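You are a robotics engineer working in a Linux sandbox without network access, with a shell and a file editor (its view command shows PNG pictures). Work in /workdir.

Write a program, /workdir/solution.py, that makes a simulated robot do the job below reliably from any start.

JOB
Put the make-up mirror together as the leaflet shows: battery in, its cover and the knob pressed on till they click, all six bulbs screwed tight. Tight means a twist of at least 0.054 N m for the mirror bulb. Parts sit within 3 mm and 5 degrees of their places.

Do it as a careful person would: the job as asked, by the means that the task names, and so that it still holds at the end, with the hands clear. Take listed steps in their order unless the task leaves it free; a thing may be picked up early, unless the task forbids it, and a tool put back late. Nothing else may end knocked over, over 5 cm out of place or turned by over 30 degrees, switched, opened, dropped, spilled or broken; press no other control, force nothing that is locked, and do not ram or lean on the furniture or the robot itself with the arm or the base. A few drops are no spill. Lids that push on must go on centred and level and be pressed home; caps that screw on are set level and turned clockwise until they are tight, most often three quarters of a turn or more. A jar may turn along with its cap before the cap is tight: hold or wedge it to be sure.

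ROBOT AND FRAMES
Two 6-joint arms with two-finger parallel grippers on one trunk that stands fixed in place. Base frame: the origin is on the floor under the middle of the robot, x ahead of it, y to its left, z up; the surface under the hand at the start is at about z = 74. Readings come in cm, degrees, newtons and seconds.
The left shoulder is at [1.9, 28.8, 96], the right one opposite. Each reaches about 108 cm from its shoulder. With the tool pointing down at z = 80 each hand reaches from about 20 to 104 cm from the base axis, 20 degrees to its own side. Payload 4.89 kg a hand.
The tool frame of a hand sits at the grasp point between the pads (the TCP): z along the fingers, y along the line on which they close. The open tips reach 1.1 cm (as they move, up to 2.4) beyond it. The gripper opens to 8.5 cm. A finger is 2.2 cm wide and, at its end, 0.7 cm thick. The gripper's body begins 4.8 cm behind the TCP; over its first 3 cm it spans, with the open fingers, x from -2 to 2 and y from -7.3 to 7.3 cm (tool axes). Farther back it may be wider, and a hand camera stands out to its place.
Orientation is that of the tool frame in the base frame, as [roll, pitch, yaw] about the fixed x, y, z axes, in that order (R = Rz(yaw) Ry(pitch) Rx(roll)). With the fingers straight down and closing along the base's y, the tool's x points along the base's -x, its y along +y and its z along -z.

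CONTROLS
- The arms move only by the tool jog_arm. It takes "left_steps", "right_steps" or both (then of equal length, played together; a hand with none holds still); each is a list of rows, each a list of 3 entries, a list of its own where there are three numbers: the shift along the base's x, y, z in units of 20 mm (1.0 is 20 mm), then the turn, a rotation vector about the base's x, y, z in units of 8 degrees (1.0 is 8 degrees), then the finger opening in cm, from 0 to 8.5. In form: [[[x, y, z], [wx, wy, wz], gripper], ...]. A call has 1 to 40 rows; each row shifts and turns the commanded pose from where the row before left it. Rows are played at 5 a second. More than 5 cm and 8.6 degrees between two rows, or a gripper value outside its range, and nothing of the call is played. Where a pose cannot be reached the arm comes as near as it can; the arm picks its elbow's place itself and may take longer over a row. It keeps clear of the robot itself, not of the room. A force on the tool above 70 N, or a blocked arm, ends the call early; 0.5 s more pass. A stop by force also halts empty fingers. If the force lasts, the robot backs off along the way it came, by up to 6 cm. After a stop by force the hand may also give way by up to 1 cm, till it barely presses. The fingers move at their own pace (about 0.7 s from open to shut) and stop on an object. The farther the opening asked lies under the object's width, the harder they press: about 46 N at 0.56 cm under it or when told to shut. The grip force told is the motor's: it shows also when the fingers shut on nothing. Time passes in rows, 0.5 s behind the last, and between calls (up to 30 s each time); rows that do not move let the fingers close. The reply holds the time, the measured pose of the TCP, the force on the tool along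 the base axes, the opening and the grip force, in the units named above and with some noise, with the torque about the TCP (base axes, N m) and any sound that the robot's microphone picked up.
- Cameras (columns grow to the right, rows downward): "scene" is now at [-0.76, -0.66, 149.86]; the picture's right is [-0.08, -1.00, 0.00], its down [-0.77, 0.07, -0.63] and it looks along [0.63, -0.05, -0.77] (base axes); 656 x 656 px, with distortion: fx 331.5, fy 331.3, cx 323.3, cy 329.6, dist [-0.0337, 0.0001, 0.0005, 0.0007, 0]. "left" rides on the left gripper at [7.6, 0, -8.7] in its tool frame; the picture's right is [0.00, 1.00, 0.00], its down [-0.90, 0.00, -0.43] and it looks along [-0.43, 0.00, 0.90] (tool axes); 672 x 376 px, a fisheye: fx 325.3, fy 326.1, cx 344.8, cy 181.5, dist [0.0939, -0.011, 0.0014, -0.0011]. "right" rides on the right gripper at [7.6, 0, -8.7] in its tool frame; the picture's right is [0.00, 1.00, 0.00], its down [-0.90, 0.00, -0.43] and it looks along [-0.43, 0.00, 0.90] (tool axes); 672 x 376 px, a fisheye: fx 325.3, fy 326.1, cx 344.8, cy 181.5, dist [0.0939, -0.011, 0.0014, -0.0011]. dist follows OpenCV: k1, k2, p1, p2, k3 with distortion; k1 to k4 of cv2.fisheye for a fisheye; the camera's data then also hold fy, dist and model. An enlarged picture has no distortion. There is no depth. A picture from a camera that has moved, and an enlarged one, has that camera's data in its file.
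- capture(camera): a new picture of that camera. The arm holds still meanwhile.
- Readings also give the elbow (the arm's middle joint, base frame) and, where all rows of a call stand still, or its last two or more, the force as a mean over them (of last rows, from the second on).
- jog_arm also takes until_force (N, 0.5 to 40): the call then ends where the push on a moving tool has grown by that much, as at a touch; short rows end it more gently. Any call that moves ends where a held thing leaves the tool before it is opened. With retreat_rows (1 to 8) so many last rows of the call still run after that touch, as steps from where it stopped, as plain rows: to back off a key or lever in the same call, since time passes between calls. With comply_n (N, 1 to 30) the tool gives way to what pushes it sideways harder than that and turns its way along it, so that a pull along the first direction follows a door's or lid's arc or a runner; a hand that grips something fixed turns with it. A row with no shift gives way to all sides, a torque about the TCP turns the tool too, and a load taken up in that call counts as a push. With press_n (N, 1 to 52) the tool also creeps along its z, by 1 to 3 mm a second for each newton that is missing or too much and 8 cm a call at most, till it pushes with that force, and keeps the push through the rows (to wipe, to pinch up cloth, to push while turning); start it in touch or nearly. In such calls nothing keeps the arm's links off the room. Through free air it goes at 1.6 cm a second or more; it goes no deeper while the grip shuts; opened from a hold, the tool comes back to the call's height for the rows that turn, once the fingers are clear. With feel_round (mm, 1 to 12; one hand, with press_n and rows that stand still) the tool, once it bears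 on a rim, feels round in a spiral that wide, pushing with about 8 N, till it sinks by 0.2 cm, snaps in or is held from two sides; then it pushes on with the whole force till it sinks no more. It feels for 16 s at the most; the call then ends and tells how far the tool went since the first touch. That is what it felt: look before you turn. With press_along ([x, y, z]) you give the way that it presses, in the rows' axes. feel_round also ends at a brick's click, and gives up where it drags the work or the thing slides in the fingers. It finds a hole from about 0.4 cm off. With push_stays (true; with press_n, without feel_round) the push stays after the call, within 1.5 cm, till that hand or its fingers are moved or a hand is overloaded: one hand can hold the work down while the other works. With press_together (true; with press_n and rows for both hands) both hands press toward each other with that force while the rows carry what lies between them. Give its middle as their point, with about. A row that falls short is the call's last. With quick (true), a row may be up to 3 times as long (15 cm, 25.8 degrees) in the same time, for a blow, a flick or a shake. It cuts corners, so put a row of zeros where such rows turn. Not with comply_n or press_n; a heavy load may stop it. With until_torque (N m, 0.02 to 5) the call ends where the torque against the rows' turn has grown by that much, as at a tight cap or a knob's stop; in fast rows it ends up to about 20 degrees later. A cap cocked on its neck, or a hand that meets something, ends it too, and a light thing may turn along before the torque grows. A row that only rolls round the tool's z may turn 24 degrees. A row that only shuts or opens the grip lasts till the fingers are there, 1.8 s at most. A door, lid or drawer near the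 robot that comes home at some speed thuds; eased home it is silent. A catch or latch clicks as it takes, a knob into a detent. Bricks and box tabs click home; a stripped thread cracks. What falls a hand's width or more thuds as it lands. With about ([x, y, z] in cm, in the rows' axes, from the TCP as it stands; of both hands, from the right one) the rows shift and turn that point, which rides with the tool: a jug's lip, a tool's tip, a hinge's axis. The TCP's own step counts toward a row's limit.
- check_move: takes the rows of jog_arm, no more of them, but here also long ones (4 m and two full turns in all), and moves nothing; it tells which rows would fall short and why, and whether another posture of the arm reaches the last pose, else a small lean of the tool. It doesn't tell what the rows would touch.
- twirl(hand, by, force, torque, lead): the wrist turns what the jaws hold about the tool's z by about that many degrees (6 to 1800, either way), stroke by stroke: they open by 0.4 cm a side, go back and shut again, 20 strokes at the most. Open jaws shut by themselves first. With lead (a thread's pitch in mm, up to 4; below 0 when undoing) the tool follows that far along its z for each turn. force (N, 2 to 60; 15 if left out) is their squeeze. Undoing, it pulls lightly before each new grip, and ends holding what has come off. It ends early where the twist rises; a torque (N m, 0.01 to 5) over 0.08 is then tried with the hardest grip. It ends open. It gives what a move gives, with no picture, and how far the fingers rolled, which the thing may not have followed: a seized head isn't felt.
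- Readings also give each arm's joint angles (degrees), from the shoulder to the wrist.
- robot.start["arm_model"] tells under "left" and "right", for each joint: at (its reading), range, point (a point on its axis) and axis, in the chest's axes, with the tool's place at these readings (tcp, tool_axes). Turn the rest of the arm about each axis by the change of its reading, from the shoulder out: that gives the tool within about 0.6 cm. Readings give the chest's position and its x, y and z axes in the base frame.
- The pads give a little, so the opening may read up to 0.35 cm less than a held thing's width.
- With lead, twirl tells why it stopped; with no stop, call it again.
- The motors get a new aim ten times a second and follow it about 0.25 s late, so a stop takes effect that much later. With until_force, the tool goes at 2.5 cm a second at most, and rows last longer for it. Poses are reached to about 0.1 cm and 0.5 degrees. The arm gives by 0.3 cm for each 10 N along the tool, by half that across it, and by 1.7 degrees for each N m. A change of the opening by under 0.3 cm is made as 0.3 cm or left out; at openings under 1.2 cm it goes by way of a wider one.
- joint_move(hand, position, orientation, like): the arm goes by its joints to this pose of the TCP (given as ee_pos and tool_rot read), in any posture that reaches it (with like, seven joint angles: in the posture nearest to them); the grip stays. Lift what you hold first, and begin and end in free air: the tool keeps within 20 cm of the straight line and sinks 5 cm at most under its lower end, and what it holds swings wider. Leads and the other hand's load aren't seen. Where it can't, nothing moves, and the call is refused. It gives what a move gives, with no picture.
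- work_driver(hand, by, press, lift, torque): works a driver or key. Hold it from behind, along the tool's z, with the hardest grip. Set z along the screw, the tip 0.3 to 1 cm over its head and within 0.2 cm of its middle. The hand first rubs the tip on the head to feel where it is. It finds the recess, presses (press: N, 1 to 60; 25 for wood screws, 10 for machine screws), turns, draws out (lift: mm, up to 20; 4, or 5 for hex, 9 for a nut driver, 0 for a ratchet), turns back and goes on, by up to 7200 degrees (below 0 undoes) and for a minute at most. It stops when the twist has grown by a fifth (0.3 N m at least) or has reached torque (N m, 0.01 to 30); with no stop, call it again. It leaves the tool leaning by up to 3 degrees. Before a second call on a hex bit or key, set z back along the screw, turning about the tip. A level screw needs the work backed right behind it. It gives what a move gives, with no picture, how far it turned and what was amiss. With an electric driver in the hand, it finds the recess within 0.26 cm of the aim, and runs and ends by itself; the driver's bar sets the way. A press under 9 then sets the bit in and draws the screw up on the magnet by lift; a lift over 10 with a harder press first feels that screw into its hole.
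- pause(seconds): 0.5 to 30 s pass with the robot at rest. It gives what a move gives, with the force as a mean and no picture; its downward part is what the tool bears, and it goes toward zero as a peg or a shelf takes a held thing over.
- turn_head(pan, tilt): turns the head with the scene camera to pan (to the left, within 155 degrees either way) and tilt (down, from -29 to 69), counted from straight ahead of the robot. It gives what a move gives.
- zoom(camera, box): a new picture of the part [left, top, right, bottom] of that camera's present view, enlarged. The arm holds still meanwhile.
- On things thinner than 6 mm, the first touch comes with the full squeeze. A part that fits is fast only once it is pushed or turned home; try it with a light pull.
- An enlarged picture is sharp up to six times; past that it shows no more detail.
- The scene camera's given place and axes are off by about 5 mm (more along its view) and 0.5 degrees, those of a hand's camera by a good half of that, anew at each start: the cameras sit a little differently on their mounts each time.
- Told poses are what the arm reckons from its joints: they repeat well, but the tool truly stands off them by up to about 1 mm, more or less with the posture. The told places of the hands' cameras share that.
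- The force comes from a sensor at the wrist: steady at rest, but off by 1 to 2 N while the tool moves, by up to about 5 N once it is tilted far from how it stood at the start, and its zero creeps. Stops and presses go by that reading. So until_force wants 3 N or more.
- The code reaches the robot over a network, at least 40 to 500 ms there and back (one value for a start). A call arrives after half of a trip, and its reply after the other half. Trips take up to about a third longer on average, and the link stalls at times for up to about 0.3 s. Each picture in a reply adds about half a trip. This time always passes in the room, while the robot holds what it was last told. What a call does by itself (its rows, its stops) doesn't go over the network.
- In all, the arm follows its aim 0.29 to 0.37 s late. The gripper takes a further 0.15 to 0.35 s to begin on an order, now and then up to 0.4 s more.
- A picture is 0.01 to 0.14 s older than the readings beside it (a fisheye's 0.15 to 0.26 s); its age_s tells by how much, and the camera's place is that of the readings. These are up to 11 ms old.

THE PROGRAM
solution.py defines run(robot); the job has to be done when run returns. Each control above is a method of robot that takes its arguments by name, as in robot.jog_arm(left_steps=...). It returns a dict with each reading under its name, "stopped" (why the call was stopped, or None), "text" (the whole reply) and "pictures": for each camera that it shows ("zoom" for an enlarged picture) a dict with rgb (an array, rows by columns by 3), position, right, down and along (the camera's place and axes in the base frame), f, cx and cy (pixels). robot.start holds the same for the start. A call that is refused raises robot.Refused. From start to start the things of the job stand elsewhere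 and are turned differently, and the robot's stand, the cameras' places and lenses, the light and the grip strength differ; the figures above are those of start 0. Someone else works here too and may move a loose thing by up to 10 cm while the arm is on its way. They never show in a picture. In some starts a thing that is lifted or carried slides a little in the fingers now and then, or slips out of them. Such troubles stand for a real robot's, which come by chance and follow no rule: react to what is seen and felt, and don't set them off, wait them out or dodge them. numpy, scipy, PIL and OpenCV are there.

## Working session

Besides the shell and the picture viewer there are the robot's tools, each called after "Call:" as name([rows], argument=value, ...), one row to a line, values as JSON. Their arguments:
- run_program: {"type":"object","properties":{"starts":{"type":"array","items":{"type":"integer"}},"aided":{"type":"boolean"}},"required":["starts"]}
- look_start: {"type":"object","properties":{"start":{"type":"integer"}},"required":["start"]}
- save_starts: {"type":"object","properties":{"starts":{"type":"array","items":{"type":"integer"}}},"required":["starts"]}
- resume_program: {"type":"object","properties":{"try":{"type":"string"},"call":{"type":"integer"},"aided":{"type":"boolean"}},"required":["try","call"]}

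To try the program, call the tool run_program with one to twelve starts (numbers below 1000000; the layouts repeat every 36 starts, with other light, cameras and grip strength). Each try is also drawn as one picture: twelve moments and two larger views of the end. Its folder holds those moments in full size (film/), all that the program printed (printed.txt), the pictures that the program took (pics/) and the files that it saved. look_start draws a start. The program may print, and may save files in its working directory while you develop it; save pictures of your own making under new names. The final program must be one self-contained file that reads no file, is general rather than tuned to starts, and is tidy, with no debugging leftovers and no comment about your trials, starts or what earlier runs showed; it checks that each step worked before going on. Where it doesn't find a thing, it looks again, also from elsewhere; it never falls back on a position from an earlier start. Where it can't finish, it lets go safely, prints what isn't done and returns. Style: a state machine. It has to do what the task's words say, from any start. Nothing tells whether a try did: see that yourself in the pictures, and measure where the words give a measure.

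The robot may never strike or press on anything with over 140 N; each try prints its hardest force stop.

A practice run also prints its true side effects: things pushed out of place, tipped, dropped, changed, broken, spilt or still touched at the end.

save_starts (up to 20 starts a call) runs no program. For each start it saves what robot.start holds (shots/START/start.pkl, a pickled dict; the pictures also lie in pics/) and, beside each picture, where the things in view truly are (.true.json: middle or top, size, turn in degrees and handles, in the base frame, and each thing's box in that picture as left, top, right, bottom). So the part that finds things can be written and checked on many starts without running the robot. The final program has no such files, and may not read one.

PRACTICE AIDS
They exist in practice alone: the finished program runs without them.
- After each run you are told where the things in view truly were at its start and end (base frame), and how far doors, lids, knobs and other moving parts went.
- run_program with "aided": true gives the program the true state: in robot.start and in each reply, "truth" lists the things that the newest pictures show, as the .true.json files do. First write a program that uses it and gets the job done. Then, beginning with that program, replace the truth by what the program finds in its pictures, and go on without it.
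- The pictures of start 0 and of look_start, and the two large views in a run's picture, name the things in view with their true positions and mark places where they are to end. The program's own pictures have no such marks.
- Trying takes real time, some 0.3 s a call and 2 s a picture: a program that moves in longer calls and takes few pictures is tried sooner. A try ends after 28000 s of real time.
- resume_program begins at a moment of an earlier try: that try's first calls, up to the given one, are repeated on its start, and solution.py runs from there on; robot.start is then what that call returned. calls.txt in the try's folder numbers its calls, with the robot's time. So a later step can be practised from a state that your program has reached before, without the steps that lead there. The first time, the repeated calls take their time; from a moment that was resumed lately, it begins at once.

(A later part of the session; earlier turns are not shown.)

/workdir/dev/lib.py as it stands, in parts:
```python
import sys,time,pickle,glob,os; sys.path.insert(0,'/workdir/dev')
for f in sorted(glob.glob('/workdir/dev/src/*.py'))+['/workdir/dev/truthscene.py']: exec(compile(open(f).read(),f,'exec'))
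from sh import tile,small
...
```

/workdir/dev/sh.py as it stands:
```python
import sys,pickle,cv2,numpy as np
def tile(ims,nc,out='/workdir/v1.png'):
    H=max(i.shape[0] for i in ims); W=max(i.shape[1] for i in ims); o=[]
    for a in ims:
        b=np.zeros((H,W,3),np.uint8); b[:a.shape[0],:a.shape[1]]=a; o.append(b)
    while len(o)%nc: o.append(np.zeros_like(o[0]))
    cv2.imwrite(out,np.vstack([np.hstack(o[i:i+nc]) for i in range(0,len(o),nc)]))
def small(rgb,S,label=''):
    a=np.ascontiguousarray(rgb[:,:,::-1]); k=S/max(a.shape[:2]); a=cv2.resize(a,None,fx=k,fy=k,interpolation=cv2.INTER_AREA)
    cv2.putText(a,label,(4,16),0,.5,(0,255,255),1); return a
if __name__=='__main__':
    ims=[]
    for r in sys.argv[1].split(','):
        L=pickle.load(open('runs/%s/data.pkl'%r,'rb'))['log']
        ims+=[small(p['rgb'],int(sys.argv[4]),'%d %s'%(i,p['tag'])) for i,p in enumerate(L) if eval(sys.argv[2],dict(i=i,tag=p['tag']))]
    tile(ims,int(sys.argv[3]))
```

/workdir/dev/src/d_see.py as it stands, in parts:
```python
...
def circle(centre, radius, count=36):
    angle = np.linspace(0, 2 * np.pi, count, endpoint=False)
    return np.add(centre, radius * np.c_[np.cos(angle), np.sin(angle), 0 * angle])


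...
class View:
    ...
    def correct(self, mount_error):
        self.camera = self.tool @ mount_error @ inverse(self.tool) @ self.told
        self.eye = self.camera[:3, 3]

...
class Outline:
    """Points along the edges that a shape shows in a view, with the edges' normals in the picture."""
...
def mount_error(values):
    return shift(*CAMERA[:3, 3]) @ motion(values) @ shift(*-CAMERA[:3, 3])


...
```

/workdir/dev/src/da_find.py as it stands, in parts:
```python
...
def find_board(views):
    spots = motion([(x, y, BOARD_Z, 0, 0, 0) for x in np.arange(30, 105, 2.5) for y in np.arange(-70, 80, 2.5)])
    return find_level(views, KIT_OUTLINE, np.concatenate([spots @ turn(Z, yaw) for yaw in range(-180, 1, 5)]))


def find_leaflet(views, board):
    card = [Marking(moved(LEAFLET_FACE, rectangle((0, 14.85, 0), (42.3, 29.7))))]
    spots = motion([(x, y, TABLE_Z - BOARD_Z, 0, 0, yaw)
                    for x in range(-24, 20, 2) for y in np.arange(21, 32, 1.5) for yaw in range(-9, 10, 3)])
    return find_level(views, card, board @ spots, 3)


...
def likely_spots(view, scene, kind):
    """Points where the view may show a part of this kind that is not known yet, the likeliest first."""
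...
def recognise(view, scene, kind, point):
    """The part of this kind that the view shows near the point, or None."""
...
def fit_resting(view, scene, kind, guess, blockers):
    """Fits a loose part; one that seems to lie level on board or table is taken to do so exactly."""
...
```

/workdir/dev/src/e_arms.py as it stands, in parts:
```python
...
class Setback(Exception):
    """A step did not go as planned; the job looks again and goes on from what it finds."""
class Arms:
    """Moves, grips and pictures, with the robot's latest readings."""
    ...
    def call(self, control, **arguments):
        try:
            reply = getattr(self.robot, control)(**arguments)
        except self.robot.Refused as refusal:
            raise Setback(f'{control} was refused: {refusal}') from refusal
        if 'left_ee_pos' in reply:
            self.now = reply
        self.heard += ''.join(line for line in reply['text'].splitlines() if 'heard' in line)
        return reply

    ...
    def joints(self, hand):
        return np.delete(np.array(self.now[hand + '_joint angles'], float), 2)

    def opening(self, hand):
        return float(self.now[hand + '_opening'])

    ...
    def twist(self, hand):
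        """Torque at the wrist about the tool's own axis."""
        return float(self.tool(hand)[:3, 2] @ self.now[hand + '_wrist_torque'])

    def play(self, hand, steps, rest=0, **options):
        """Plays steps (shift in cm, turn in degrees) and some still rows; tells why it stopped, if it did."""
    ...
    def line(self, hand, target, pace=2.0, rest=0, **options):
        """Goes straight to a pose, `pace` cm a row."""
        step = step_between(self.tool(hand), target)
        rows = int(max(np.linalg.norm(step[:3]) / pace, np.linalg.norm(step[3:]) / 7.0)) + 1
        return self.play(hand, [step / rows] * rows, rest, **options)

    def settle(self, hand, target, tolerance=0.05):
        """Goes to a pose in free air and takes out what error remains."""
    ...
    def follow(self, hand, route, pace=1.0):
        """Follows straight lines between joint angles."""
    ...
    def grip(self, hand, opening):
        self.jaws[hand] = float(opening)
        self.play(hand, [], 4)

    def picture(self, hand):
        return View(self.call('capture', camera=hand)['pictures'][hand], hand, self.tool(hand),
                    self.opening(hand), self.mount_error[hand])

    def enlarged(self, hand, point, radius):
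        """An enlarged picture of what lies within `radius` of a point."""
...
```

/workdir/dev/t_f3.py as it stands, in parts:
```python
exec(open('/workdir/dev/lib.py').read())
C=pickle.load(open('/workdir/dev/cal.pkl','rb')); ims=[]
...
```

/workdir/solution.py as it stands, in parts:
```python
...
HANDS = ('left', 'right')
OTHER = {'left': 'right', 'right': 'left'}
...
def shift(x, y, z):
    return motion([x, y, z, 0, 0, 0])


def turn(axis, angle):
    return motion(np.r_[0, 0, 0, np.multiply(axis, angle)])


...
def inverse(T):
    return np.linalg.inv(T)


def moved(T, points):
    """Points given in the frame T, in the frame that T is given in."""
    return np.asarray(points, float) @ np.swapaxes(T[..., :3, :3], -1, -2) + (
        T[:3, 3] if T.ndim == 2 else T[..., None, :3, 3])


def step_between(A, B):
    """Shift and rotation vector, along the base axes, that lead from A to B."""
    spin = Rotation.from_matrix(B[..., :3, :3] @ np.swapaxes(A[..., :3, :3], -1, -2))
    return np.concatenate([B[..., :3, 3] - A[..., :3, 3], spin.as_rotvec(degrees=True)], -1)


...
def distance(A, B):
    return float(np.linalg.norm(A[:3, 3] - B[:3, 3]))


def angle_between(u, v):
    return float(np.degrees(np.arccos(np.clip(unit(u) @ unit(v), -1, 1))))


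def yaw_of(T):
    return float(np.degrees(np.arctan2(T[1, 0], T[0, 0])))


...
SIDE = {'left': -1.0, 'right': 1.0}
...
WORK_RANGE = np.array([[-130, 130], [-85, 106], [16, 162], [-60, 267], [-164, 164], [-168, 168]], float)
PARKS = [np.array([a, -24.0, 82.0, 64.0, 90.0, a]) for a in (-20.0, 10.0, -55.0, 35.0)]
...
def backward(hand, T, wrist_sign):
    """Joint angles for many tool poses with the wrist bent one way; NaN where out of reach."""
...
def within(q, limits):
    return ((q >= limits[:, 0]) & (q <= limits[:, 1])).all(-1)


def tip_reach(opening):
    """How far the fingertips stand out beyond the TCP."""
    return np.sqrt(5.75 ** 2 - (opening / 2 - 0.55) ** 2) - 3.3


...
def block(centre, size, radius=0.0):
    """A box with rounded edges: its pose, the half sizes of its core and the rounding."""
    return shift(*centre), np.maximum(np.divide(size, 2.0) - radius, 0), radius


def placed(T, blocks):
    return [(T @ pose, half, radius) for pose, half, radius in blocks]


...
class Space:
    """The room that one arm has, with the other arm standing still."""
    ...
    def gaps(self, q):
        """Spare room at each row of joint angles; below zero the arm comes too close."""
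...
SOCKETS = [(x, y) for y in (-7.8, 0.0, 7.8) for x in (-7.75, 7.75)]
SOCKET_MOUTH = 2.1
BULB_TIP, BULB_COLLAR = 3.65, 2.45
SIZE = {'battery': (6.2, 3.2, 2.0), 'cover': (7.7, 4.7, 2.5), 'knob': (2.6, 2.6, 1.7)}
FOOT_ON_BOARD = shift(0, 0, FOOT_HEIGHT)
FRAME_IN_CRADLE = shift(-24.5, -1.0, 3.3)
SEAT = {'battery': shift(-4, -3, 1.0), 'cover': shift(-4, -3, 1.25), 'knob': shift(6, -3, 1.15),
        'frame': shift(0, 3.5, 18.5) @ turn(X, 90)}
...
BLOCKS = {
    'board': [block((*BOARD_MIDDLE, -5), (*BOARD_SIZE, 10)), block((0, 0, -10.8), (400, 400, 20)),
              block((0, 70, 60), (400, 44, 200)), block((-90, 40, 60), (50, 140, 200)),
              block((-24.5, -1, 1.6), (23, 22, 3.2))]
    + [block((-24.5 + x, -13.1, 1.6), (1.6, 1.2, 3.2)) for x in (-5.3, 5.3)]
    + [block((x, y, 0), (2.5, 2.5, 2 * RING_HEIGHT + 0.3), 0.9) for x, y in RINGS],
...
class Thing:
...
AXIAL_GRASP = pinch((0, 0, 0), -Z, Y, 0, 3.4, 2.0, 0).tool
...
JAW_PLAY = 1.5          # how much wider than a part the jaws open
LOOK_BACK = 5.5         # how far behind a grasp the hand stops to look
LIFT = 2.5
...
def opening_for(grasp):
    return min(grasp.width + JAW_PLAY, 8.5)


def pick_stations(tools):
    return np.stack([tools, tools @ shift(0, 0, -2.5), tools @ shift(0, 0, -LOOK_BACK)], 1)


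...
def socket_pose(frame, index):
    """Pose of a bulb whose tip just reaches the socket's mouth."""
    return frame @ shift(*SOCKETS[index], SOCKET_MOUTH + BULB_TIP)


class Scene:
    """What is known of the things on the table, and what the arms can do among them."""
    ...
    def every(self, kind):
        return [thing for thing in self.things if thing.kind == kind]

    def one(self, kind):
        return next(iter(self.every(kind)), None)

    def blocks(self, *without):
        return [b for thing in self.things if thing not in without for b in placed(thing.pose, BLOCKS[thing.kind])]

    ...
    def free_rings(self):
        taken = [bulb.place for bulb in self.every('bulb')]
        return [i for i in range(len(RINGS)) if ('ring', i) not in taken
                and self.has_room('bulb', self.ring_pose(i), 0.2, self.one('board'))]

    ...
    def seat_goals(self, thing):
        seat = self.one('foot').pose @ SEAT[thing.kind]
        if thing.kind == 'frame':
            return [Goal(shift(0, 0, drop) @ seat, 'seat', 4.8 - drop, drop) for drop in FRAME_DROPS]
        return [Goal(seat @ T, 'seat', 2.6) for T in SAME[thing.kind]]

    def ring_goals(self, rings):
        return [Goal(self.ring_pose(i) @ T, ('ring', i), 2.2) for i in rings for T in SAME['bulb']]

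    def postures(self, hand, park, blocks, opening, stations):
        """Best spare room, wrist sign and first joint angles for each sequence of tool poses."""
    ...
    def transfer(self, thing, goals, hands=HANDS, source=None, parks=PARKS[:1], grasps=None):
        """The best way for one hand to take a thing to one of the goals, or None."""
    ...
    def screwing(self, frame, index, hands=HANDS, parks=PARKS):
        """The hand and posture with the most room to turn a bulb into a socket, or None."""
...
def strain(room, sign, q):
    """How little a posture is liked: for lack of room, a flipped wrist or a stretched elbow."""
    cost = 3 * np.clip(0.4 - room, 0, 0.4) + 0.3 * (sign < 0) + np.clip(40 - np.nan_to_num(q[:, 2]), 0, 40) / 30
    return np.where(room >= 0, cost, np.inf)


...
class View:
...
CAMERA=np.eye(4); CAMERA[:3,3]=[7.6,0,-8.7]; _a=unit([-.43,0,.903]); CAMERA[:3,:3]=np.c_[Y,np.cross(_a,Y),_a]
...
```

```bash
cd /workdir; cat > dev/src/f_work.py <<'E'


# ---------------------------------------------------------------- the steps of the job

UNSEEN_TABLE = block((90, 0, 52), (140, 300, 100))
SURVEY_SPOTS = [(8, -3), (33, 2), (20, 14), (-6, 10), (-14, -10), (20, -14), (44, -10), (42, 22), (-35, 5), (5, 0)]
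TIGHT = 0.075           # N m; the job asks for 0.054
PITCH = 0.3


class Worker:
    """The steps of the job. Each checks its result, and raises a Setback if that is wrong."""

    def __init__(self, robot):
        self.arms, self.scene = Arms(robot), Scene()
        self.hand = HANDS[0]        # the hand at work
        self.held = None            # the thing in it,
        self.hold = None            # its pose in the tool frame
        self.width = None           # and the width by which it is held
        self.last_seen = None       # where a lost thing was last seen

    # -- moving

    def travel(self, hand, q, more=()):
        carried = self.held if hand == self.hand else None
        load = placed(self.hold, BLOCKS[carried.kind]) if carried else []
        space = Space(hand, self.scene.blocks(carried) + list(more), self.arms.joints(OTHER[hand]),
                      self.arms.opening(hand), load)
        route = space.route(self.arms.joints(hand), q)
        if route is None or np.isnan(q).any():
            raise Setback(f'no free way for the {hand} arm')
        self.arms.follow(hand, route, 0.6 if carried and carried.kind == 'frame' else 1.0)

    def reach(self, tool, sign):
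        self.travel(self.hand, backward(self.hand, tool, sign)[0])

    def take_turn(self, hand, park=PARKS[0], more=()):
        """Makes this the hand at work, with the other one parked."""
        if np.abs(self.arms.joints(OTHER[hand]) - park).max() > 5:
            if park is not PARKS[0]:
                self.travel(hand, PARKS[0], more)
            self.travel(OTHER[hand], park, more)
        self.hand = hand

    def above_loose_things(self):
        return placed(self.scene.one('board').pose, [block((0, 0, 0), (130, 70, 15))])

    # -- looking

    def locate(self):
        """Finds board, foot, frame and leaflet from high above."""
        for hand in HANDS:
            tool = self.arms.tool(hand)
            self.arms.line(hand, shift(0, 0, max(110 - tool[2, 3], 0)) @ tool, 4)
        views = []
        for change in ([0, 0, 0, 0, 0, 0], [0, 0, 0, 22, 0, 0], [-25, 0, 0, 0, 0, -25], [20, 0, 0, -15, 0, 20]):
            for hand in HANDS:
                self.travel(hand, PARKS[0] + change, [UNSEEN_TABLE])
                views.append(self.arms.picture(hand))
            board, quality = find_board(views)
            note('board', quality, board)  # DEV
            if quality > GOOD_FIT:
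                self.scene.things = [Thing('board', board), Thing('foot', board @ FOOT_ON_BOARD),
                                     Thing('frame', board @ FRAME_IN_CRADLE),
                                     Thing('leaflet', find_leaflet(views, board)[0])]
                return views
        raise Setback('the parts board was not found')

    def calibrate(self, hand):
        """Learns how the hand's camera is mounted, by turning it round over the board."""
        board, foot, more = self.scene.one('board'), self.scene.one('foot'), self.above_loose_things()
        self.take_turn(hand, more=more)
        space = Space(hand, self.scene.blocks() + more, PARKS[0], 8.5)
        for spot in [(0, -3), (8, -3), (15, -2), (23, -2), (30, -4)]:
            q = backward(hand, board.pose @ shift(*spot, 14) @ turn(X, 180), 1.0)[0]
            stations = np.array([[*q[:5], roll] for roll in (-120, 0, 120)])
            if np.isnan(q).any() or not within(stations, WORK_RANGE).all() or space.gaps(stations).min() < 1:
                continue
            views = []
            for q in stations:
                self.travel(hand, q, more)
                views.append(self.arms.picture(hand))
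            error, poses, quality = calibrate(views, [foot, board], [foot, self.scene.one('frame')])
            note('calibrate', hand, quality, step_between(CAMERA, error @ CAMERA), items=[('foot', poses[0])])  # DEV
            if quality > GOOD_FIT:
                self.arms.mount_error[hand] = error
                if hand == HANDS[0]:
                    foot.pose, board.pose = poses
                    self.scene.one('frame').pose = board.pose @ FRAME_IN_CRADLE
                return
        raise Setback(f'the {hand} camera could not be calibrated')

    def look_down_on(self, spot):
        """Brings a camera above a spot of the board; tells whether one could get there."""
        ways = list(product((0, 15, 30), range(0, 360, 45)))
        tools = np.array([self.scene.one('board').pose @ shift(*spot, 0) @ turn(Z, heading) @ turn(X, 180 - lean)
                          @ shift(0, 3, -36) @ inverse(CAMERA) for lean, heading in ways])
        more, options = self.above_loose_things(), []
        for hand in HANDS:
            room, sign, q = self.scene.postures(hand, PARKS[0], self.scene.blocks() + more, 8.5, tools[:, None])
            cost = (strain(room - 1, sign, q) + [lean / 15 + 0.5 * (heading % 180 > 0) for lean, heading in ways]
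                    + np.nan_to_num(np.abs(q - self.arms.joints(hand))).sum(1) / 400 + (hand != self.hand))
            options.append((cost.min(), hand, q[cost.argmin()]))
        cost, hand, q = min(options, key=lambda option: option[0])
        if np.isfinite(cost):
            self.take_turn(hand)
            self.travel(hand, q, more)
            if self.arms.jaws[hand] < 8.4:
                self.arms.grip(hand, 8.5)
        return np.isfinite(cost)

    def missing(self):
        return [kind for kind, count in COUNT.items() if len(self.scene.every(kind)) < count]

    def survey(self):
        """Looks from one spot after the other until all loose parts are known."""
        spots = SURVEY_SPOTS
        if self.last_seen is not None:
            near = moved(inverse(self.scene.one('board').pose), self.last_seen[:3, 3])[:2]
            spots = [near, *sorted(spots, key=lambda spot: np.linalg.norm(spot - near))]
        views = []
        for spot in spots:
            if not self.missing() or not self.look_down_on(spot):
                continue
            views.append(self.arms.picture(self.hand))
            note('survey', spot, view=views[-1])  # DEV
            for kind in self.missing():
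                misses = 0
                for point in likely_spots(views[-1], self.scene, kind):
                    thing = recognise(self.arms.enlarged(self.hand, point, 5.5), self.scene, kind, point)
                    misses += thing is None
                    self.scene.things += [thing] if thing else []
                    if kind not in self.missing() or misses == 2:
                        break
        return views

    def lose(self, thing, why):
        """Forgets where a thing is, so that it is looked for again."""
        self.last_seen = thing.pose if thing is not self.held else self.arms.tool(self.hand) @ self.hold
        self.scene.things.remove(thing)
        self.held = None
        return Setback(f'the {thing.kind} {why}')

    def look_again_at(self, thing):
        """Measures a thing from close by."""
        blockers = self.scene.blockers(thing)
        if thing.kind in ('frame', 'foot'):
            view = self.arms.picture(self.hand)
            pose, quality = fit([view], SHAPE[thing.kind], thing.pose, (0.4, 0.4, 0, 0, 0, 1.5), blockers)
        else:
            view = self.arms.enlarged(self.hand, thing.pose[:3, 3], 6.0)
            if thing.place is None:
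                pose, quality = fit_resting(view, self.scene, thing.kind, thing.pose, blockers)
            else:
                pose, quality = fit([view], SHAPE[thing.kind], thing.pose, (0.15, 0.15, 0.04, 1, 1, 0), blockers)
        note('again', thing.kind, quality, step_between(thing.pose, pose), view=view, items=[(thing.kind, pose)])  # DEV
        if quality < GOOD_FIT or (thing.place is not None and distance(pose, thing.pose) > 0.5):
            raise self.lose(thing, 'is not where it was')
        thing.pose = pose

    def look_at_held(self, view):
        """Measures how the held thing sits between the pads."""
        kind, tool = self.held.kind, self.arms.tool(self.hand)
        doubt = {'bulb': (0.2, 0.04, 0.15, 3, 6, 3), 'knob': (0.2, 0.04, 0.1, 1, 3, 0),
                 'frame': (0.2, 0.04, 0.2, 0.5, 2, 0.5)}.get(kind, (0.2, 0.04, 0.1, 0.5, 2, 0.5))
        about = tool @ shift(*(self.hold[:3, 3] * (kind != 'frame')))
        pose, quality = fit([view], SHAPE[kind], tool @ self.hold, doubt, about=about)
        note('held', kind, quality, step_between(self.hold, inverse(tool) @ pose), view=view, items=[(kind, pose)])  # DEV
        if quality < GOOD_FIT:
            raise Setback(f'the {kind} has shifted in the fingers')
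        self.hold = inverse(tool) @ pose

    # -- taking and putting

    def check_hold(self):
        if abs(self.arms.opening(self.hand) - self.width) > 0.45:
            raise self.lose(self.held, 'is no longer held')

    def take(self, thing, plan):
        """Looks at the thing from close by, grips it and lifts it."""
        arms, hand, grasp = self.arms, plan.hand, plan.grasp
        self.take_turn(hand, plan.park)
        self.reach(thing.pose @ grasp.tool @ shift(0, 0, -LOOK_BACK), plan.pick_sign)
        arms.grip(hand, opening_for(grasp))
        self.look_again_at(thing)
        tool = thing.pose @ grasp.tool
        space = Space(hand, self.scene.blocks(thing), plan.park, opening_for(grasp))
        if space.gaps(backward(hand, pick_stations(tool[None])[0], plan.pick_sign)).min() < -0.2:
            raise Setback(f'the {thing.kind} lies differently from what was planned for')
        arms.settle(hand, tool @ shift(0, 0, -3.0), 0.1)
        if arms.line(hand, tool, 0.3, 1, until_force=6):
            raise Setback(f'the fingers met something on their way to the {thing.kind}')
        arms.settle(hand, tool, 0.08)
        arms.grip(hand, grasp.width - 0.4 if thing.kind == 'bulb' else 0)
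        note('gripped', thing.kind, arms.opening(hand), arms.now[hand + '_gripper_force'], arms.force(hand))  # DEV
        self.held, self.width, self.hold = thing, grasp.width, inverse(arms.tool(hand)) @ thing.pose
        self.hold[1, 3] = inverse(grasp.tool)[1, 3]
        self.check_hold()
        thing.place = None
        arms.line(hand, shift(0, 0, LIFT) @ arms.tool(hand), 0.6, 1)
        self.check_hold()

    def line_up(self, goal):
        """Brings the held thing right above its goal by sight; gives the goal as it was seen."""
        base = self.scene.one('foot' if goal.place == 'seat' else 'board')
        pose = goal.pose
        for _ in range(3):
            tool = self.arms.tool(self.hand)
            view = self.arms.enlarged(self.hand, pose[:3, 3], 9) if self.held.kind != 'frame' else self.arms.picture(
                self.hand)
            self.look_at_held(view)
            if goal.place is not None:
                blockers = self.scene.blockers(base, self.held) + [(tool @ self.hold, SHAPE[self.held.kind])]
                seen, quality = fit([view], SHAPE[base.kind], base.pose, (0.25, 0.25, 0, 0, 0, 0.6), blockers,
                                    shift(*pose[:3, 3]))
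                note('base', base.kind, quality, step_between(base.pose, seen), view=view, items=[(base.kind, seen)])  # DEV
                if quality > GOOD_FIT:
                    pose = seen @ inverse(base.pose) @ pose
                    base.pose = seen
            self.arms.settle(self.hand, shift(0, 0, goal.hover) @ pose @ inverse(self.hold))
            if np.abs(step_between(tool, self.arms.tool(self.hand)) / [1, 1, 1, 8, 8, 8]).max() < 0.4:
                break
        return pose

    def lower(self, pose, clear_above):
        """Lowers the held thing gently onto its place; tells how far above that it came to rest."""
        arms, hand, tool = self.arms, self.hand, pose @ inverse(self.hold)
        arms.settle(hand, shift(0, 0, clear_above) @ tool, 0.04)
        note('above', step_between(tool, arms.tool(hand)), arms.force(hand), items=[(self.held.kind, arms.tool(hand) @ self.hold)])  # DEV
        rows = int((clear_above + 0.2) / 0.12)
        stopped = arms.play(hand, [(0, 0, -0.12, 0, 0, 0)] * rows, 1, until_force=4)
        note('lowered', stopped, step_between(tool, arms.tool(hand)), arms.force(hand), arms.heard)  # DEV
        return arms.tool(hand)[2, 3] - tool[2, 3]

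    def let_go(self):
        arms, hand, thing = self.arms, self.hand, self.held
        thing.pose, self.held = arms.tool(hand) @ self.hold, None
        arms.grip(hand, min(self.width + JAW_PLAY, 8.5))
        arms.line(hand, arms.tool(hand) @ shift(0, 0, -3.5), 0.7, 1)

    def put(self, plan):
        """Carries the held thing to its goal and lets go of it there."""
        thing, goal = self.held, plan.goal
        self.reach(shift(0, 0, goal.hover) @ goal.pose @ inverse(self.hold), plan.put_sign)
        self.check_hold()
        pose = self.line_up(goal)
        clear_above = goal.hover - 0.5 if goal.place else 1.0
        self.lower(pose, {'battery': 1.1, 'knob': 1.1}.get(thing.kind, clear_above))
        self.let_go()
        thing.pose, thing.place = pose, goal.place
        if goal.place == 'seat' and thing.kind == 'frame':
            thing.pose = self.scene.one('foot').pose @ SEAT['frame']

    def move(self, thing, plan):
        self.take(thing, plan)
        self.put(plan)

    def press(self, thing):
        """Presses a part down with the shut fingertips until it clicks."""
        arms, top = self.arms, thing.pose @ shift(0, 0, SIZE[thing.kind][2] / 2)
        ways = list(product((0, 12, -12, 25, -25), range(0, 360, 30)))
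        tools = np.array([top @ turn(Z, heading) @ turn(X, 180) @ turn(Y, tilt)
                          @ shift(0.9 * np.sign(tilt), 0, -tip_reach(0)) for tilt, heading in ways])
        stations = np.stack([shift(0, 0, height) @ tools for height in (0.0, 2.0)], 1)
        room, sign, q = self.scene.postures(self.hand, arms.joints(OTHER[self.hand]), self.scene.blocks(thing), 0,
                                            stations)
        cost = (strain(room, sign, q) + [abs(tilt) / 8 for tilt, _ in ways]
                + np.nan_to_num(np.abs(q - arms.joints(self.hand))).sum(1) / 200)
        best = cost.argmin()
        if not np.isfinite(cost[best]):
            raise Setback(f'the {thing.kind} cannot be reached to press it')
        arms.line(self.hand, shift(0, 0, 2) @ arms.tool(self.hand))
        arms.grip(self.hand, 0)
        self.reach(stations[best, 1], sign[best])
        arms.settle(self.hand, stations[best, 1], 0.08)
        arms.heard = ''
        arms.line(self.hand, shift(0, 0, -0.3) @ tools[best], 0.2, until_force=5)
        note('touch', step_between(tools[best], arms.tool(self.hand)), arms.force(self.hand), arms.heard)  # DEV
        for force in (15, 25, 35, 44, 52):
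            arms.play(self.hand, [], 6, press_n=force, press_along=[0, 0, -1])
            note('press', force, step_between(tools[best], arms.tool(self.hand)), arms.force(self.hand), arms.heard)  # DEV
            if arms.heard:
                break
        arms.settle(self.hand, stations[best, 1], 0.3)
        thing.fast = True

    # -- screwing

    def look_at_socket(self, index):
        """Measures the standing frame, above all around one socket."""
        frame, tool = self.scene.one('frame'), self.arms.tool(self.hand)
        mouth = frame.pose @ shift(*SOCKETS[index], SOCKET_MOUTH)
        views = [self.arms.picture(self.hand), self.arms.enlarged(self.hand, moved(mouth, (0, 0, 2)), 4.5)]
        blockers = self.scene.blockers(frame, self.held)
        if self.held:
            self.look_at_held(views[1])
            blockers.append((tool @ self.hold, SHAPE['bulb']))
        seen, quality = fit(views, SHAPE['frame'], frame.pose, (0.3, 0.1, 0.3, 0.6, 1.0, 0.4), blockers, mouth)
        note('socket', index, quality, step_between(mouth, seen @ inverse(frame.pose) @ mouth), view=views[0], items=[('frame', seen)])  # DEV
        note('', view=views[1], items=[('frame', seen)])  # DEV
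        if quality < GOOD_FIT:
            raise Setback('the frame is not where it was')
        for thing in self.scene.things:
            if thing.place is not None and thing.place[0] == 'socket':
                thing.pose = seen @ inverse(frame.pose) @ thing.pose
        frame.pose = seen
        return views[1]

    def screw_in(self, index, plan):
        """Sets the held bulb into a socket and turns it in until it is tight."""
        arms, hand, bulb, frame = self.arms, self.hand, self.held, self.scene.one('frame')
        first, last = plan.rolls if SIDE[hand] > 0 else plan.rolls[::-1]

        def tool_at(roll, depth, hold):
            """The tool's pose on the socket's axis, with the tip of a bulb so held that far in."""
            tool = socket_pose(frame.pose, index) @ AXIAL_GRASP
            tool = tool @ turn(Z, SIDE[hand] * (roll - backward(hand, tool, plan.sign)[0, 5]))
            tip = moved(frame.pose, (*SOCKETS[index], SOCKET_MOUTH - depth))
            return shift(*(tip - moved(tool @ hold, (0, 0, -BULB_TIP)))) @ tool

        self.reach(tool_at(first, -1.2, self.hold), plan.sign)
        self.check_hold()
        for _ in range(3):
            before = arms.tool(hand)
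            self.look_at_socket(index)
            arms.settle(hand, tool_at(first, -0.7, self.hold), 0.04)
            if np.linalg.norm(np.cross(arms.tool(hand)[:3, 3] - before[:3, 3], before[:3, 2])) < 0.25:
                break
        axis = arms.tool(hand)[:3, 2]
        note('hover', arms.force(hand), arms.twist(hand), items=[('bulb', arms.tool(hand) @ self.hold)])  # DEV
        for _ in range(4):  # DEV
            stopped = arms.play(hand, [(*axis * 0.1, 0, 0, 0)] * 3, 3)
            note('in', stopped, arms.force(hand) @ axis, arms.force(hand), arms.twist(hand), arms.heard, items=[('bulb', arms.tool(hand) @ self.hold)])  # DEV
        stroke = abs(last - first)
        rows = int(stroke / 15)
        for _ in range(3):  # DEV
            stopped = arms.play(hand, [(0, 0, 0, *axis * 15)] * (rows // 3), 3)
            note('turned', stopped, arms.force(hand) @ axis, arms.force(hand), arms.twist(hand), arms.heard, items=[('bulb', arms.tool(hand) @ self.hold)])  # DEV
        note('', view=arms.enlarged(hand, moved(arms.tool(hand), (0, 0, 2)), 4.5))  # DEV
        arms.grip(hand, 4.4)
        self.held = None
        note('', view=arms.enlarged(hand, moved(arms.tool(hand), (0, 0, 2)), 4.5))  # DEV
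        arms.play(hand, [(0, 0, 0, *axis * -15)] * (rows // 2), 2)
        for _ in range(4):
            reply = arms.call('twirl', hand=hand, by=360, force=15, torque=TIGHT, lead=PITCH * 10)
            note('twirl', reply['stopped'], reply['text'].splitlines()[:1], arms.force(hand), arms.heard, (arms.tool(hand)[:3, 3] - socket_pose(frame.pose, index)[:3, 3]) @ frame.pose[:3, :3])  # DEV
            note('', view=arms.enlarged(hand, moved(arms.tool(hand), (0, 0, 2)), 4.5))  # DEV
            if reply['stopped']:
                break
        arms.jaws[hand] = 3.4 + JAW_PLAY
        arms.line(hand, arms.tool(hand) @ shift(0, 0, -4), 0.7, 1)
        bulb.pose = socket_pose(frame.pose, index) @ shift(0, 0, BULB_COLLAR - BULB_TIP)
        bulb.place, bulb.fast = ('socket', index), True
E
cat > dev/src/g_job.py <<'E'


# ---------------------------------------------------------------- the state machine

def run(robot):
    note.start(robot)  # DEV
    w = Worker(robot); note.worker = w
    sc = w.scene
    try:
        views = w.locate()
        for hand in HANDS[::-1]:
            w.calibrate(hand)
        more = w.survey()
        for view in views:
            view.correct(w.arms.mount_error[view.hand])
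        sc.one('leaflet').pose, q = find_leaflet(views + more, sc.one('board').pose)
        note('things', q, items=[(t.kind, t.pose) for t in sc.things[1:]])
        for kind in ('battery', 'cover', 'knob'):
            thing = sc.one(kind)
            w.move(thing, sc.transfer(thing, sc.seat_goals(thing)))
            if kind != 'battery':
                w.press(thing)
        for _ in range(2):
            plans = [(sc.transfer(b, sc.ring_goals(sc.free_rings())), b) for b in sc.every('bulb') if b.place is None]
            plan, bulb = min((p for p in plans if p[0]), key=lambda p: p[0].cost)
            w.move(bulb, plan)
        frame = sc.one('frame')
        w.move(frame, sc.transfer(frame, sc.seat_goals(frame)))
        for index in (0, 5):
            plan = sc.screwing(frame.pose, index)
            note('screwing', plan)
            bulb = [b for b in sc.every('bulb') if b.place and b.place[0] == 'ring'][0]
            t = sc.transfer(bulb, sc.ring_goals([bulb.place[1]]), [plan.hand], parks=[plan.park])
            w.take(bulb, t)
            w.screw_in(index, plan)
    except Setback as why:
        note('SETBACK', why)
    finally:
        note.end()
E
cat > dev/note.py <<'E'
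import pickle, time
class _Note:
    def __init__(s): s.log=[]; s.truth=[]; s.worker=None; s.n=0
    def start(s,robot): s.truth=list(robot.start.get('truth') or []); s.f=open('notes.txt','w')
    def fmt(s,v):
        if isinstance(v,np.ndarray):
            if v.shape==(4,4): return '%s@%.0f'%(s.fmt(v[:3,3]),yaw_of(v))
            return '['+' '.join('%.2f'%x for x in v.ravel())+']'
        if isinstance(v,(float,np.floating)): return '%.2f'%v
        return str(v)
    def __call__(s,*a,view=None,items=()):
        if not hasattr(s,'f'): return
        now=s.worker.arms.now if s.worker else {}
        txt=' '.join(s.fmt(v) for v in a)
        names={'battery':'mirror battery','cover':'battery cover','knob':'dimmer knob','bulb':'mirror bulb','frame':'mirror frame','foot':'mirror foot','leaflet':'mirror leaflet'}
        off={'bulb':(0,0,-.87),'frame':(0,-3.5,.6),'foot':(0,0,1.0),'leaflet':(0,0,13.3)}
        for k,T in items:
            c=[t for t in (getattr(s,'last',None) or []) if t['name']==names.get(k)]
            if c:
                p=moved(T,off.get(k,(0,0,0))); t=min(c,key=lambda t:np.linalg.norm(p-t['centre']))
                txt+=' |%s err %s tilt %d/%d'%(k[:3],s.fmt(p-t['centre']),t['tilt'],angle_between(T[:3,2],Z))
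        if view is not None:
            s.log.append(dict(view.picture,hand=view.hand,tool=view.tool,opening=s.worker.arms.opening(view.hand),mount=s.worker.arms.mount_error[view.hand],items=list(items),tag=txt,things=[(t.kind,t.pose,t.place) for t in s.worker.scene.things]))
            s.log[-1]['rgb']=cv2.imencode('.jpg',view.picture['rgb'],[1,97])[1]
            txt+=' #%d'%(len(s.log)-1)
        s.f.write('%d c%d %s\n'%(now.get('clock',0),s.n,txt)); s.f.flush()
    def end(s):
        pickle.dump(s.log,open('log.pkl','wb')); s('end cpu %.0f'%time.process_time())
note=_Note()
E
python - <<'E'
p='/workdir/dev/src/e_arms.py'; s=open(p).read()
s=s.replace("""        if 'left_ee_pos' in reply:
""","""        note.n += 1; note.last = reply.get('truth') or getattr(note, 'last', None)  # DEV
        if 'left_ee_pos' in reply:
""")
open(p,'w').write(s)
p='/workdir/dev/lib.py'; s=open(p).read()
s=s.replace("+['/workdir/dev/truthscene.py']","+['/workdir/dev/truthscene.py','/workdir/dev/note.py']")
s+='''
def loadlog(r):
    L=pickle.load(open(glob.glob('/workdir/runs/%s*/log.pkl'%r)[0] if '/' not in r else r,'rb'))
    for p in L: p['rgb']=cv2.imdecode(p['rgb'],1)
    return L
def mkv(p): return View(p,p['hand'],p['tool'],p['opening'],p['mount'])
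def scene_of(p):
    sc=Scene(); sc.things=[Thing(*t) for t in p['things']]; return sc
'''
open(p,'w').write(s)
E
cat > dev/build.sh <<'E'
#!/bin/bash
cd /workdir
if [ "$1" = final ]; then cat dev/src/*.py | grep -v '# DEV$' > solution.py; else cat dev/src/*.py dev/note.py > solution.py; fi
python -m py_compile solution.py && wc -l solution.py
E
chmod +x dev/build.sh; cat > dev/show.py <<'E'
exec(open('/workdir/dev/lib.py').read())
L=loadlog(sys.argv[1]); S=int(sys.argv[3]) if len(sys.argv)>3 else 500; ims=[]
sel=sys.argv[2]
idx=[int(i) for i in sel.split(',')] if sel[0].isdigit() else [i for i,p in enumerate(L) if sel in p['tag']]
for i in idx:
    p=L[i]; v=mkv(p); k=S/672
    a=cv2.resize(p['rgb'][:,:,::-1],None,fx=k,fy=k,interpolation=cv2.INTER_AREA if k<1 else cv2.INTER_CUBIC); a=(255*(a/255.)**.75).astype(np.uint8)
    for kind,T in p['items']:
        for u in Outline(v,SHAPE[kind],T,(),300).pixels: cv2.circle(a,tuple(int(round(x)) for x in (u+.5)*k-.5),1 if S>450 else 0,(0,0,255),-1)
    cv2.putText(a,'%d %s'%(i,p['tag'][:40]),(4,16),0,.5,(0,255,255),1); ims.append(a)
tile(ims,int(sys.argv[4]) if len(sys.argv)>4 else min(len(ims),2000//S))
E
dev/build.sh
```

```text
1661 solution.py
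```

Call:
run_program(starts=[9], aided=true)

```text
start 9: the program ran to its end; ended at 356 s after 170 calls; force stops 0; side effects: vanity frame is still touched; picture: runs/011_start9/film.png
truly, at the start (base frame, cm): mirror battery middle [39.1, 19.9, 75.8], turned 152.0 degrees; mirror frame middle [50.0, 42.5, 78.7], turned -90.0 degrees; battery cover middle [69.1, -17.0, 75.7], turned -47.0 degrees; dimmer knob middle [45.4, -1.9, 75.6], turned -100.0 degrees; mirror bulb middle [46.1, 3.5, 76.5], turned -41.0 degrees; mirror bulb middle [49.9, -17.9, 75.7], turned 7.0 degrees; mirror bulb middle [56.4, -19.4, 75.7], turned 95.0 degrees; mirror bulb middle [64.3, 27.0, 76.5], turned -106.0 degrees; mirror bulb middle [74.9, -12.0, 75.7], turned 138.0 degrees; mirror bulb middle [36.7, -23.0, 75.7], turned 32.0 degrees; mirror foot middle [54.5, 18.0, 77.4], turned -90.0 degrees; mirror parts board middle [50.5, 19.0, 76.0], turned -90.0 degrees; mirror leaflet middle [79.5, 23.4, 87.3], turned -90.0 degrees
truly, at the end (base frame, cm): mirror frame middle [60.8, 17.9, 95.1], turned -90.0 degrees; battery cover middle [53.9, 19.3, 77.7], turned -93.0 degrees; dimmer knob middle [53.3, 9.3, 77.5], turned -91.0 degrees; mirror bulb middle [53.4, -7.7, 77.8], turned 86.0 degrees; mirror bulb middle [50.1, -20.4, 75.7], turned 6.0 degrees; mirror bulb middle [56.3, -21.2, 75.7], turned -173.0 degrees; mirror bulb middle [74.9, -12.0, 75.7], turned 138.0 degrees; mirror bulb middle [52.9, -15.3, 77.8], turned 174.0 degrees; mirror foot middle [56.6, 15.1, 77.4], turned -93.0 degrees; mirror parts board middle [52.7, 16.3, 76.0], turned -93.0 degrees; mirror leaflet middle [79.7, 23.3, 87.3], turned -91.0 degrees
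```

```bash
cd /workdir; cut -c1-230 runs/011_start9/notes.txt
```

```text
9 c6 board 0.76 [54.09 17.89 74.80]@-90
27 c12 calibrate right 0.87 [-0.07 0.14 0.25 0.04 0.06 -0.04] |foo err [-0.09 0.04 -0.00] tilt 0/0
48 c19 calibrate left 0.87 [0.09 0.06 -0.29 -0.04 -0.02 -0.06] |foo err [-0.08 -0.04 -0.00] tilt 0/0
53 c21 survey (8, -3) #0
53 c22 recognise battery 0.89 [39.14 19.91 75.80]@152 |bat err [0.04 0.01 0.00] tilt 0/0 #1
53 c23 recognise bulb 0.73 [46.67 4.17 76.55]@138 |bul err [-0.00 0.02 -0.06] tilt 90/82 #2
53 c24 recognise bulb 0.61 [50.16 -18.70 75.76]@15 |bul err [0.04 0.04 0.08] tilt 92/91 #3
53 c25 recognise bulb 0.58 [37.18 -23.61 75.84]@30 |bul err [0.05 0.15 0.18] tilt 90/92 #4
53 c26 recognise bulb 0.56 [56.50 -20.29 75.73]@5 |bul err [0.02 -0.02 0.03] tilt 90/89 #5
53 c27 recognise bulb 0.32 [46.14 -1.63 76.39]@114 |bul err [-0.50 -5.44 -0.72] tilt 90/45 #6
53 c28 recognise bulb 0.38 [61.55 -11.95 76.42]@-109 |bul err [5.93 7.17 0.48] tilt 90/73 #7
53 c29 recognise knob 0.77 [45.39 -1.94 75.65]@-0 |kno err [-0.01 -0.04 0.05] tilt 0/0 #8
65 c31 survey (33, 2) #9
65 c32 recognise cover 0.79 [68.92 -17.17 75.58]@133 |cov err [-0.18 -0.17 -0.12] tilt 6/6 #10
65 c33 recognise bulb 0.19 [63.17 21.03 76.50]@-45 |bul err [-0.52 -5.35 0.08] tilt 90/95 #11
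65 c34 recognise bulb 0.28 [63.01 -14.53 76.47]@51 |bul err [5.94 5.42 0.81] tilt 90/92 #12
70 c36 survey (20, 14) #13
70 c37 recognise bulb 0.59 [63.34 27.15 76.59]@-86 |bul err [-0.16 0.19 -0.24] tilt 90/67 #14
70 c38 recognise bulb 0.59 [74.12 -12.74 75.66]@-42 |bul err [-0.19 -0.09 -0.03] tilt 90/90 #15
70 c38 things 0.69 |foo err [-0.08 -0.04 -0.00] tilt 0/0 |fra err [-0.06 -0.05 -0.00] tilt 0/0 |lea err [-0.32 0.18 0.00] tilt 0/0 |bat err [0.04 0.01 0.00] tilt 0/0 |bul err [-0.00 0.02 -0.06] tilt 90/82 |bul err [0.04 0.04 0.08]
85 c42 again battery 0.82 [-0.65 0.20 -0.08 -6.91 -14.56 -0.33] |bat err [-0.60 0.22 -0.08] tilt 0/16 #16
93 c45 gripped battery 3.20 49.30 [-0.30 0.80 0.80]
98 c48 held battery 0.73 [0.21 0.08 0.14 0.03 -3.73 0.46] |bat err [-0.10 0.35 -0.02] tilt 16/3 #17
98 c48 base foot 0.75 [-0.07 0.04 0.00 0.00 0.00 -0.07] |foo err [-0.14 0.00 -0.00] tilt 0/0 #18
103 c53 held battery 0.77 [-0.01 -0.00 0.12 -0.03 -2.16 0.40] |bat err [-0.10 0.45 -0.19] tilt 12/2 #19
103 c53 base foot 0.82 [0.03 -0.01 0.00 0.00 0.00 0.09] |foo err [-0.11 -0.00 -0.00] tilt 0/0 #20
111 c59 above [-0.01 0.03 1.11 0.09 0.09 0.02] [0.10 3.20 0.30] |bat err [-0.12 0.43 -0.19] tilt 10/0
112 c60 lowered stopped in row 3 (left hand): the force on the tool changed by as much as was asked; the commanded pose now lies on the row's line, as far along as the tool got [-0.01 0.04 1.10 -0.01 -0.01 0.13] [0.30 1.20 0.00] 
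128 c66 again cover 0.86 [0.15 0.10 0.11 0.14 -0.94 0.23] |cov err [-0.03 0.03 -0.01] tilt 6/6 #21
135 c69 gripped cover 4.64 47.30 [-0.70 0.40 4.90]
141 c72 held cover 0.73 [0.06 -0.11 0.36 -0.25 2.99 -0.45] |cov err [-0.06 0.07 0.26] tilt 0/3 #22
141 c72 base foot 0.83 [0.07 0.01 0.00 0.00 0.00 0.32] |foo err [-0.04 0.00 -0.00] tilt 0/0 #23
151 c80 above [0.04 0.03 2.08 0.18 -0.12 -0.16] [-0.10 0.30 -0.40] |cov err [-0.11 0.13 0.23] tilt 3/0
155 c81 lowered stopped in row 15 (right hand): the force on the tool changed by as much as was asked; the commanded pose now lies on the row's line, as far along as the tool got [-0.04 0.05 0.72 0.48 -0.12 -0.06] [-0.50 0.90 0.10
168 c87 touch [0.04 0.01 0.12 0.00 -0.40 0.16] [-0.10 0.20 1.40] 
170 c88 press 15 [0.04 0.03 0.07 0.20 -0.50 0.16] [-1.90 -0.40 14.00] 
172 c89 press 25 [0.03 0.01 -0.07 0.10 -0.60 0.06] [-4.60 -5.00 25.10] heard: snap
188 c95 again knob 0.79 [-0.01 -0.09 0.00 0.00 0.00 -0.00] |kno err [-0.02 -0.14 0.05] tilt 0/0 #24
195 c98 gripped knob 2.57 49.00 [0.50 0.30 1.20]
200 c101 held knob 0.77 [0.00 0.01 0.07 -0.10 -1.09 0.00] |kno err [0.02 -0.12 -0.06] tilt 0/1 #25
200 c101 base foot 0.85 [0.06 -0.10 0.00 0.00 0.00 -0.24] |foo err [0.02 -0.10 -0.00] tilt 0/0 #26
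210 c109 above [0.02 -0.00 1.03 -0.13 -0.33 0.25] [0.10 0.30 0.00] |kno err [-0.05 -0.10 -0.02] tilt 1/0
212 c110 lowered stopped in row 8 (left hand): the force on the tool changed by as much as was asked; the commanded pose now lies on the row's line, as far along as the tool got [0.03 -0.05 0.49 -0.13 -0.33 0.25] [-0.20 0.00 0.70]
225 c116 touch [0.05 -0.03 0.01 -0.06 -0.21 0.00] [0.20 0.60 0.90] 
227 c117 press 15 [0.08 -0.05 -0.01 -0.01 -0.51 0.00] [-0.30 1.00 14.70] 
229 c118 press 25 [0.10 -0.05 -0.03 -0.01 -0.51 0.00] [-2.80 2.50 24.40] 
231 c119 press 35 [0.09 -0.03 -0.13 -0.01 -0.51 0.00] [-4.90 3.20 34.50] heard: snap
244 c124 again bulb 0.71 [-0.07 0.07 -0.03 -1.97 0.78 0.67] |bul err [-0.07 0.08 -0.06] tilt 90/84 #27
251 c127 gripped bulb 3.31 18.70 [-1.30 1.80 -3.30]
259 c130 held bulb 0.46 [0.44 0.02 0.08 -0.15 3.65 0.14] |bul err [-0.02 -0.03 0.06] tilt 5/4 #28
259 c130 base board 0.72 [0.13 -0.00 0.00 0.00 0.00 -0.05] #29
261 c132 held bulb 0.50 [0.05 0.01 -0.03 -0.01 -0.23 -0.04] |bul err [0.04 -0.01 0.07] tilt 1/0 #30
261 c132 base board 0.74 [0.01 0.05 0.00 0.00 0.00 0.03] #31
262 c133 above [0.01 -0.01 1.69 0.15 0.34 -0.19] [-2.00 1.80 -2.40] |bul err [0.00 -0.01 0.07] tilt 1/0
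266 c134 lowered stopped in row 16 (left hand): the force on the tool changed by as much as was asked; the commanded pose now lies on the row's line, as far along as the tool got [0.02 -0.00 0.03 0.15 0.34 -0.19] [-1.20 1.60 -1.20
284 c140 again bulb 0.71 [-0.08 -0.09 -0.14 -2.60 -2.98 2.84] |bul err [-0.06 0.03 -0.01] tilt 90/88 #32
295 c146 gripped bulb 3.35 17.90 [0.30 -0.70 2.00]
303 c149 held bulb 0.54 [-0.13 0.14 0.02 -0.49 1.41 0.12] |bul err [-0.08 0.16 0.03] tilt 1/1 #33
303 c149 base board 0.78 [-0.24 0.05 0.00 0.00 0.00 0.30] #34
312 c156 above [0.01 0.02 1.69 0.06 0.22 -0.05] [-0.80 -0.70 0.40] |bul err [-0.08 0.15 -0.03] tilt 0/0
316 c157 lowered None [-0.00 0.03 0.01 0.04 0.15 -0.11] [-1.00 0.00 3.10] heard: snap
333 c163 again frame 0.79 [0.04 -0.04 0.00 0.00 0.00 -0.08] |fra err [-0.02 -0.08 -0.00] tilt 0/0 #35
340 c166 gripped frame 4.02 48.00 [-1.20 -0.40 0.60]
355 c170 held frame 0.35 [0.09 0.01 1.54 -0.14 -5.87 0.03] |fra err [-2.29 -0.02 0.81] tilt 70/84 #36
355 c170 SETBACK the frame has shifted in the fingers
355 c170 end cpu 22
```

View /workdir/runs/011_start9/film.png

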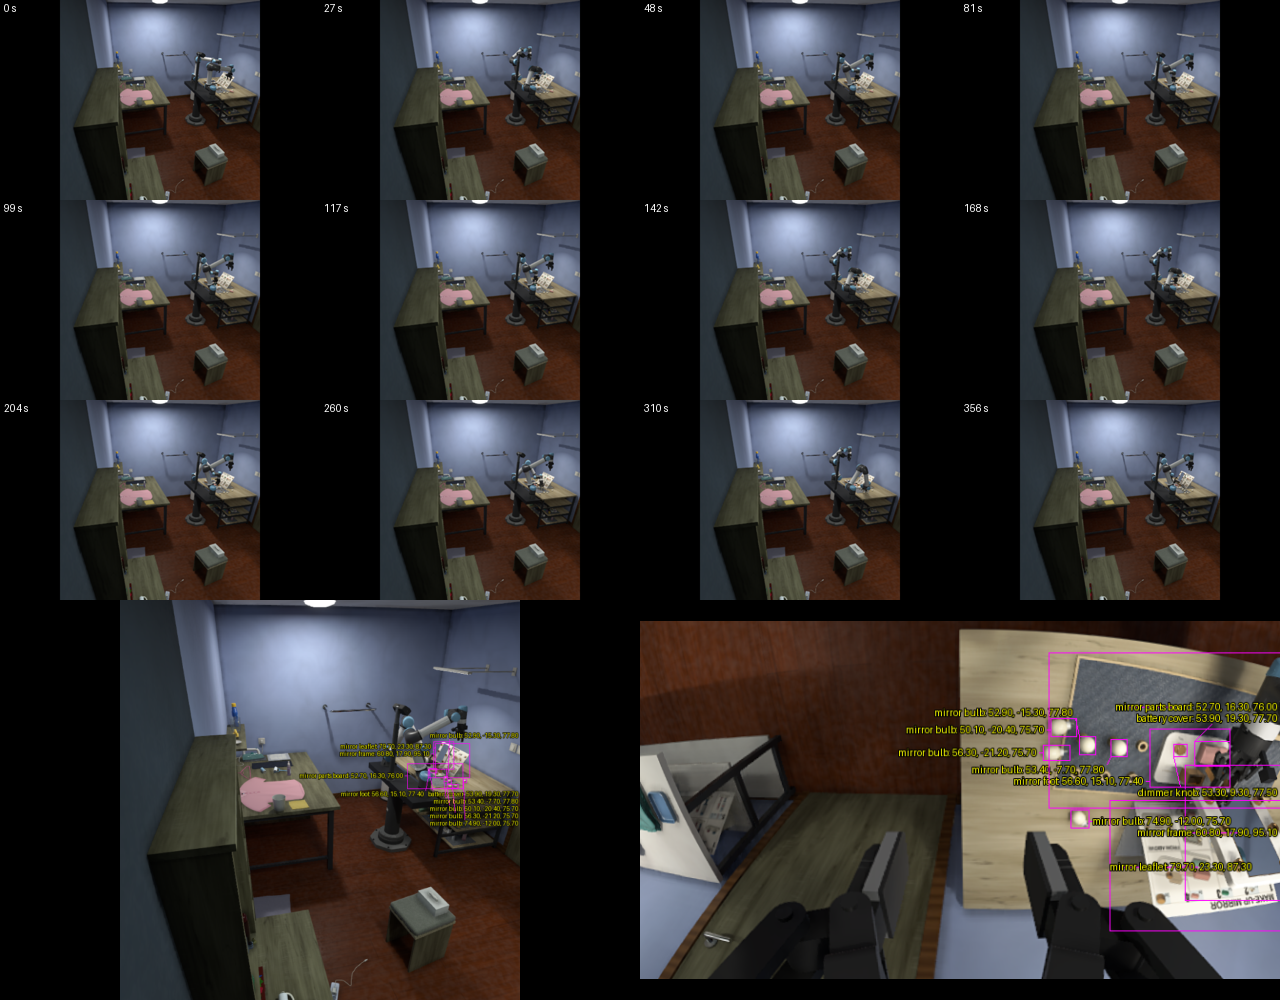

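```bash
cd /workdir; python dev/show.py 011 16,17,19,22,28,29,35,36 500; cat runs/011_start9/calls.txt | tail -9; ls runs/011_start9/film
```

```text
162 333.1 s jog_arm
163 333.2 s capture
164 335.1 s jog_arm
165 338.1 s jog_arm
166 340.3 s jog_arm
167 342.3 s jog_arm
168 351.5 s jog_arm
169 355.3 s jog_arm
170 355.4 s capture
00_0s.png
01_27s.png
02_48s.png
03_81s.png
04_99s.png
05_117s.png
06_142s.png
07_168s.png
08_204s.png
09_260s.png
10_310s.png
11_356s.png
```

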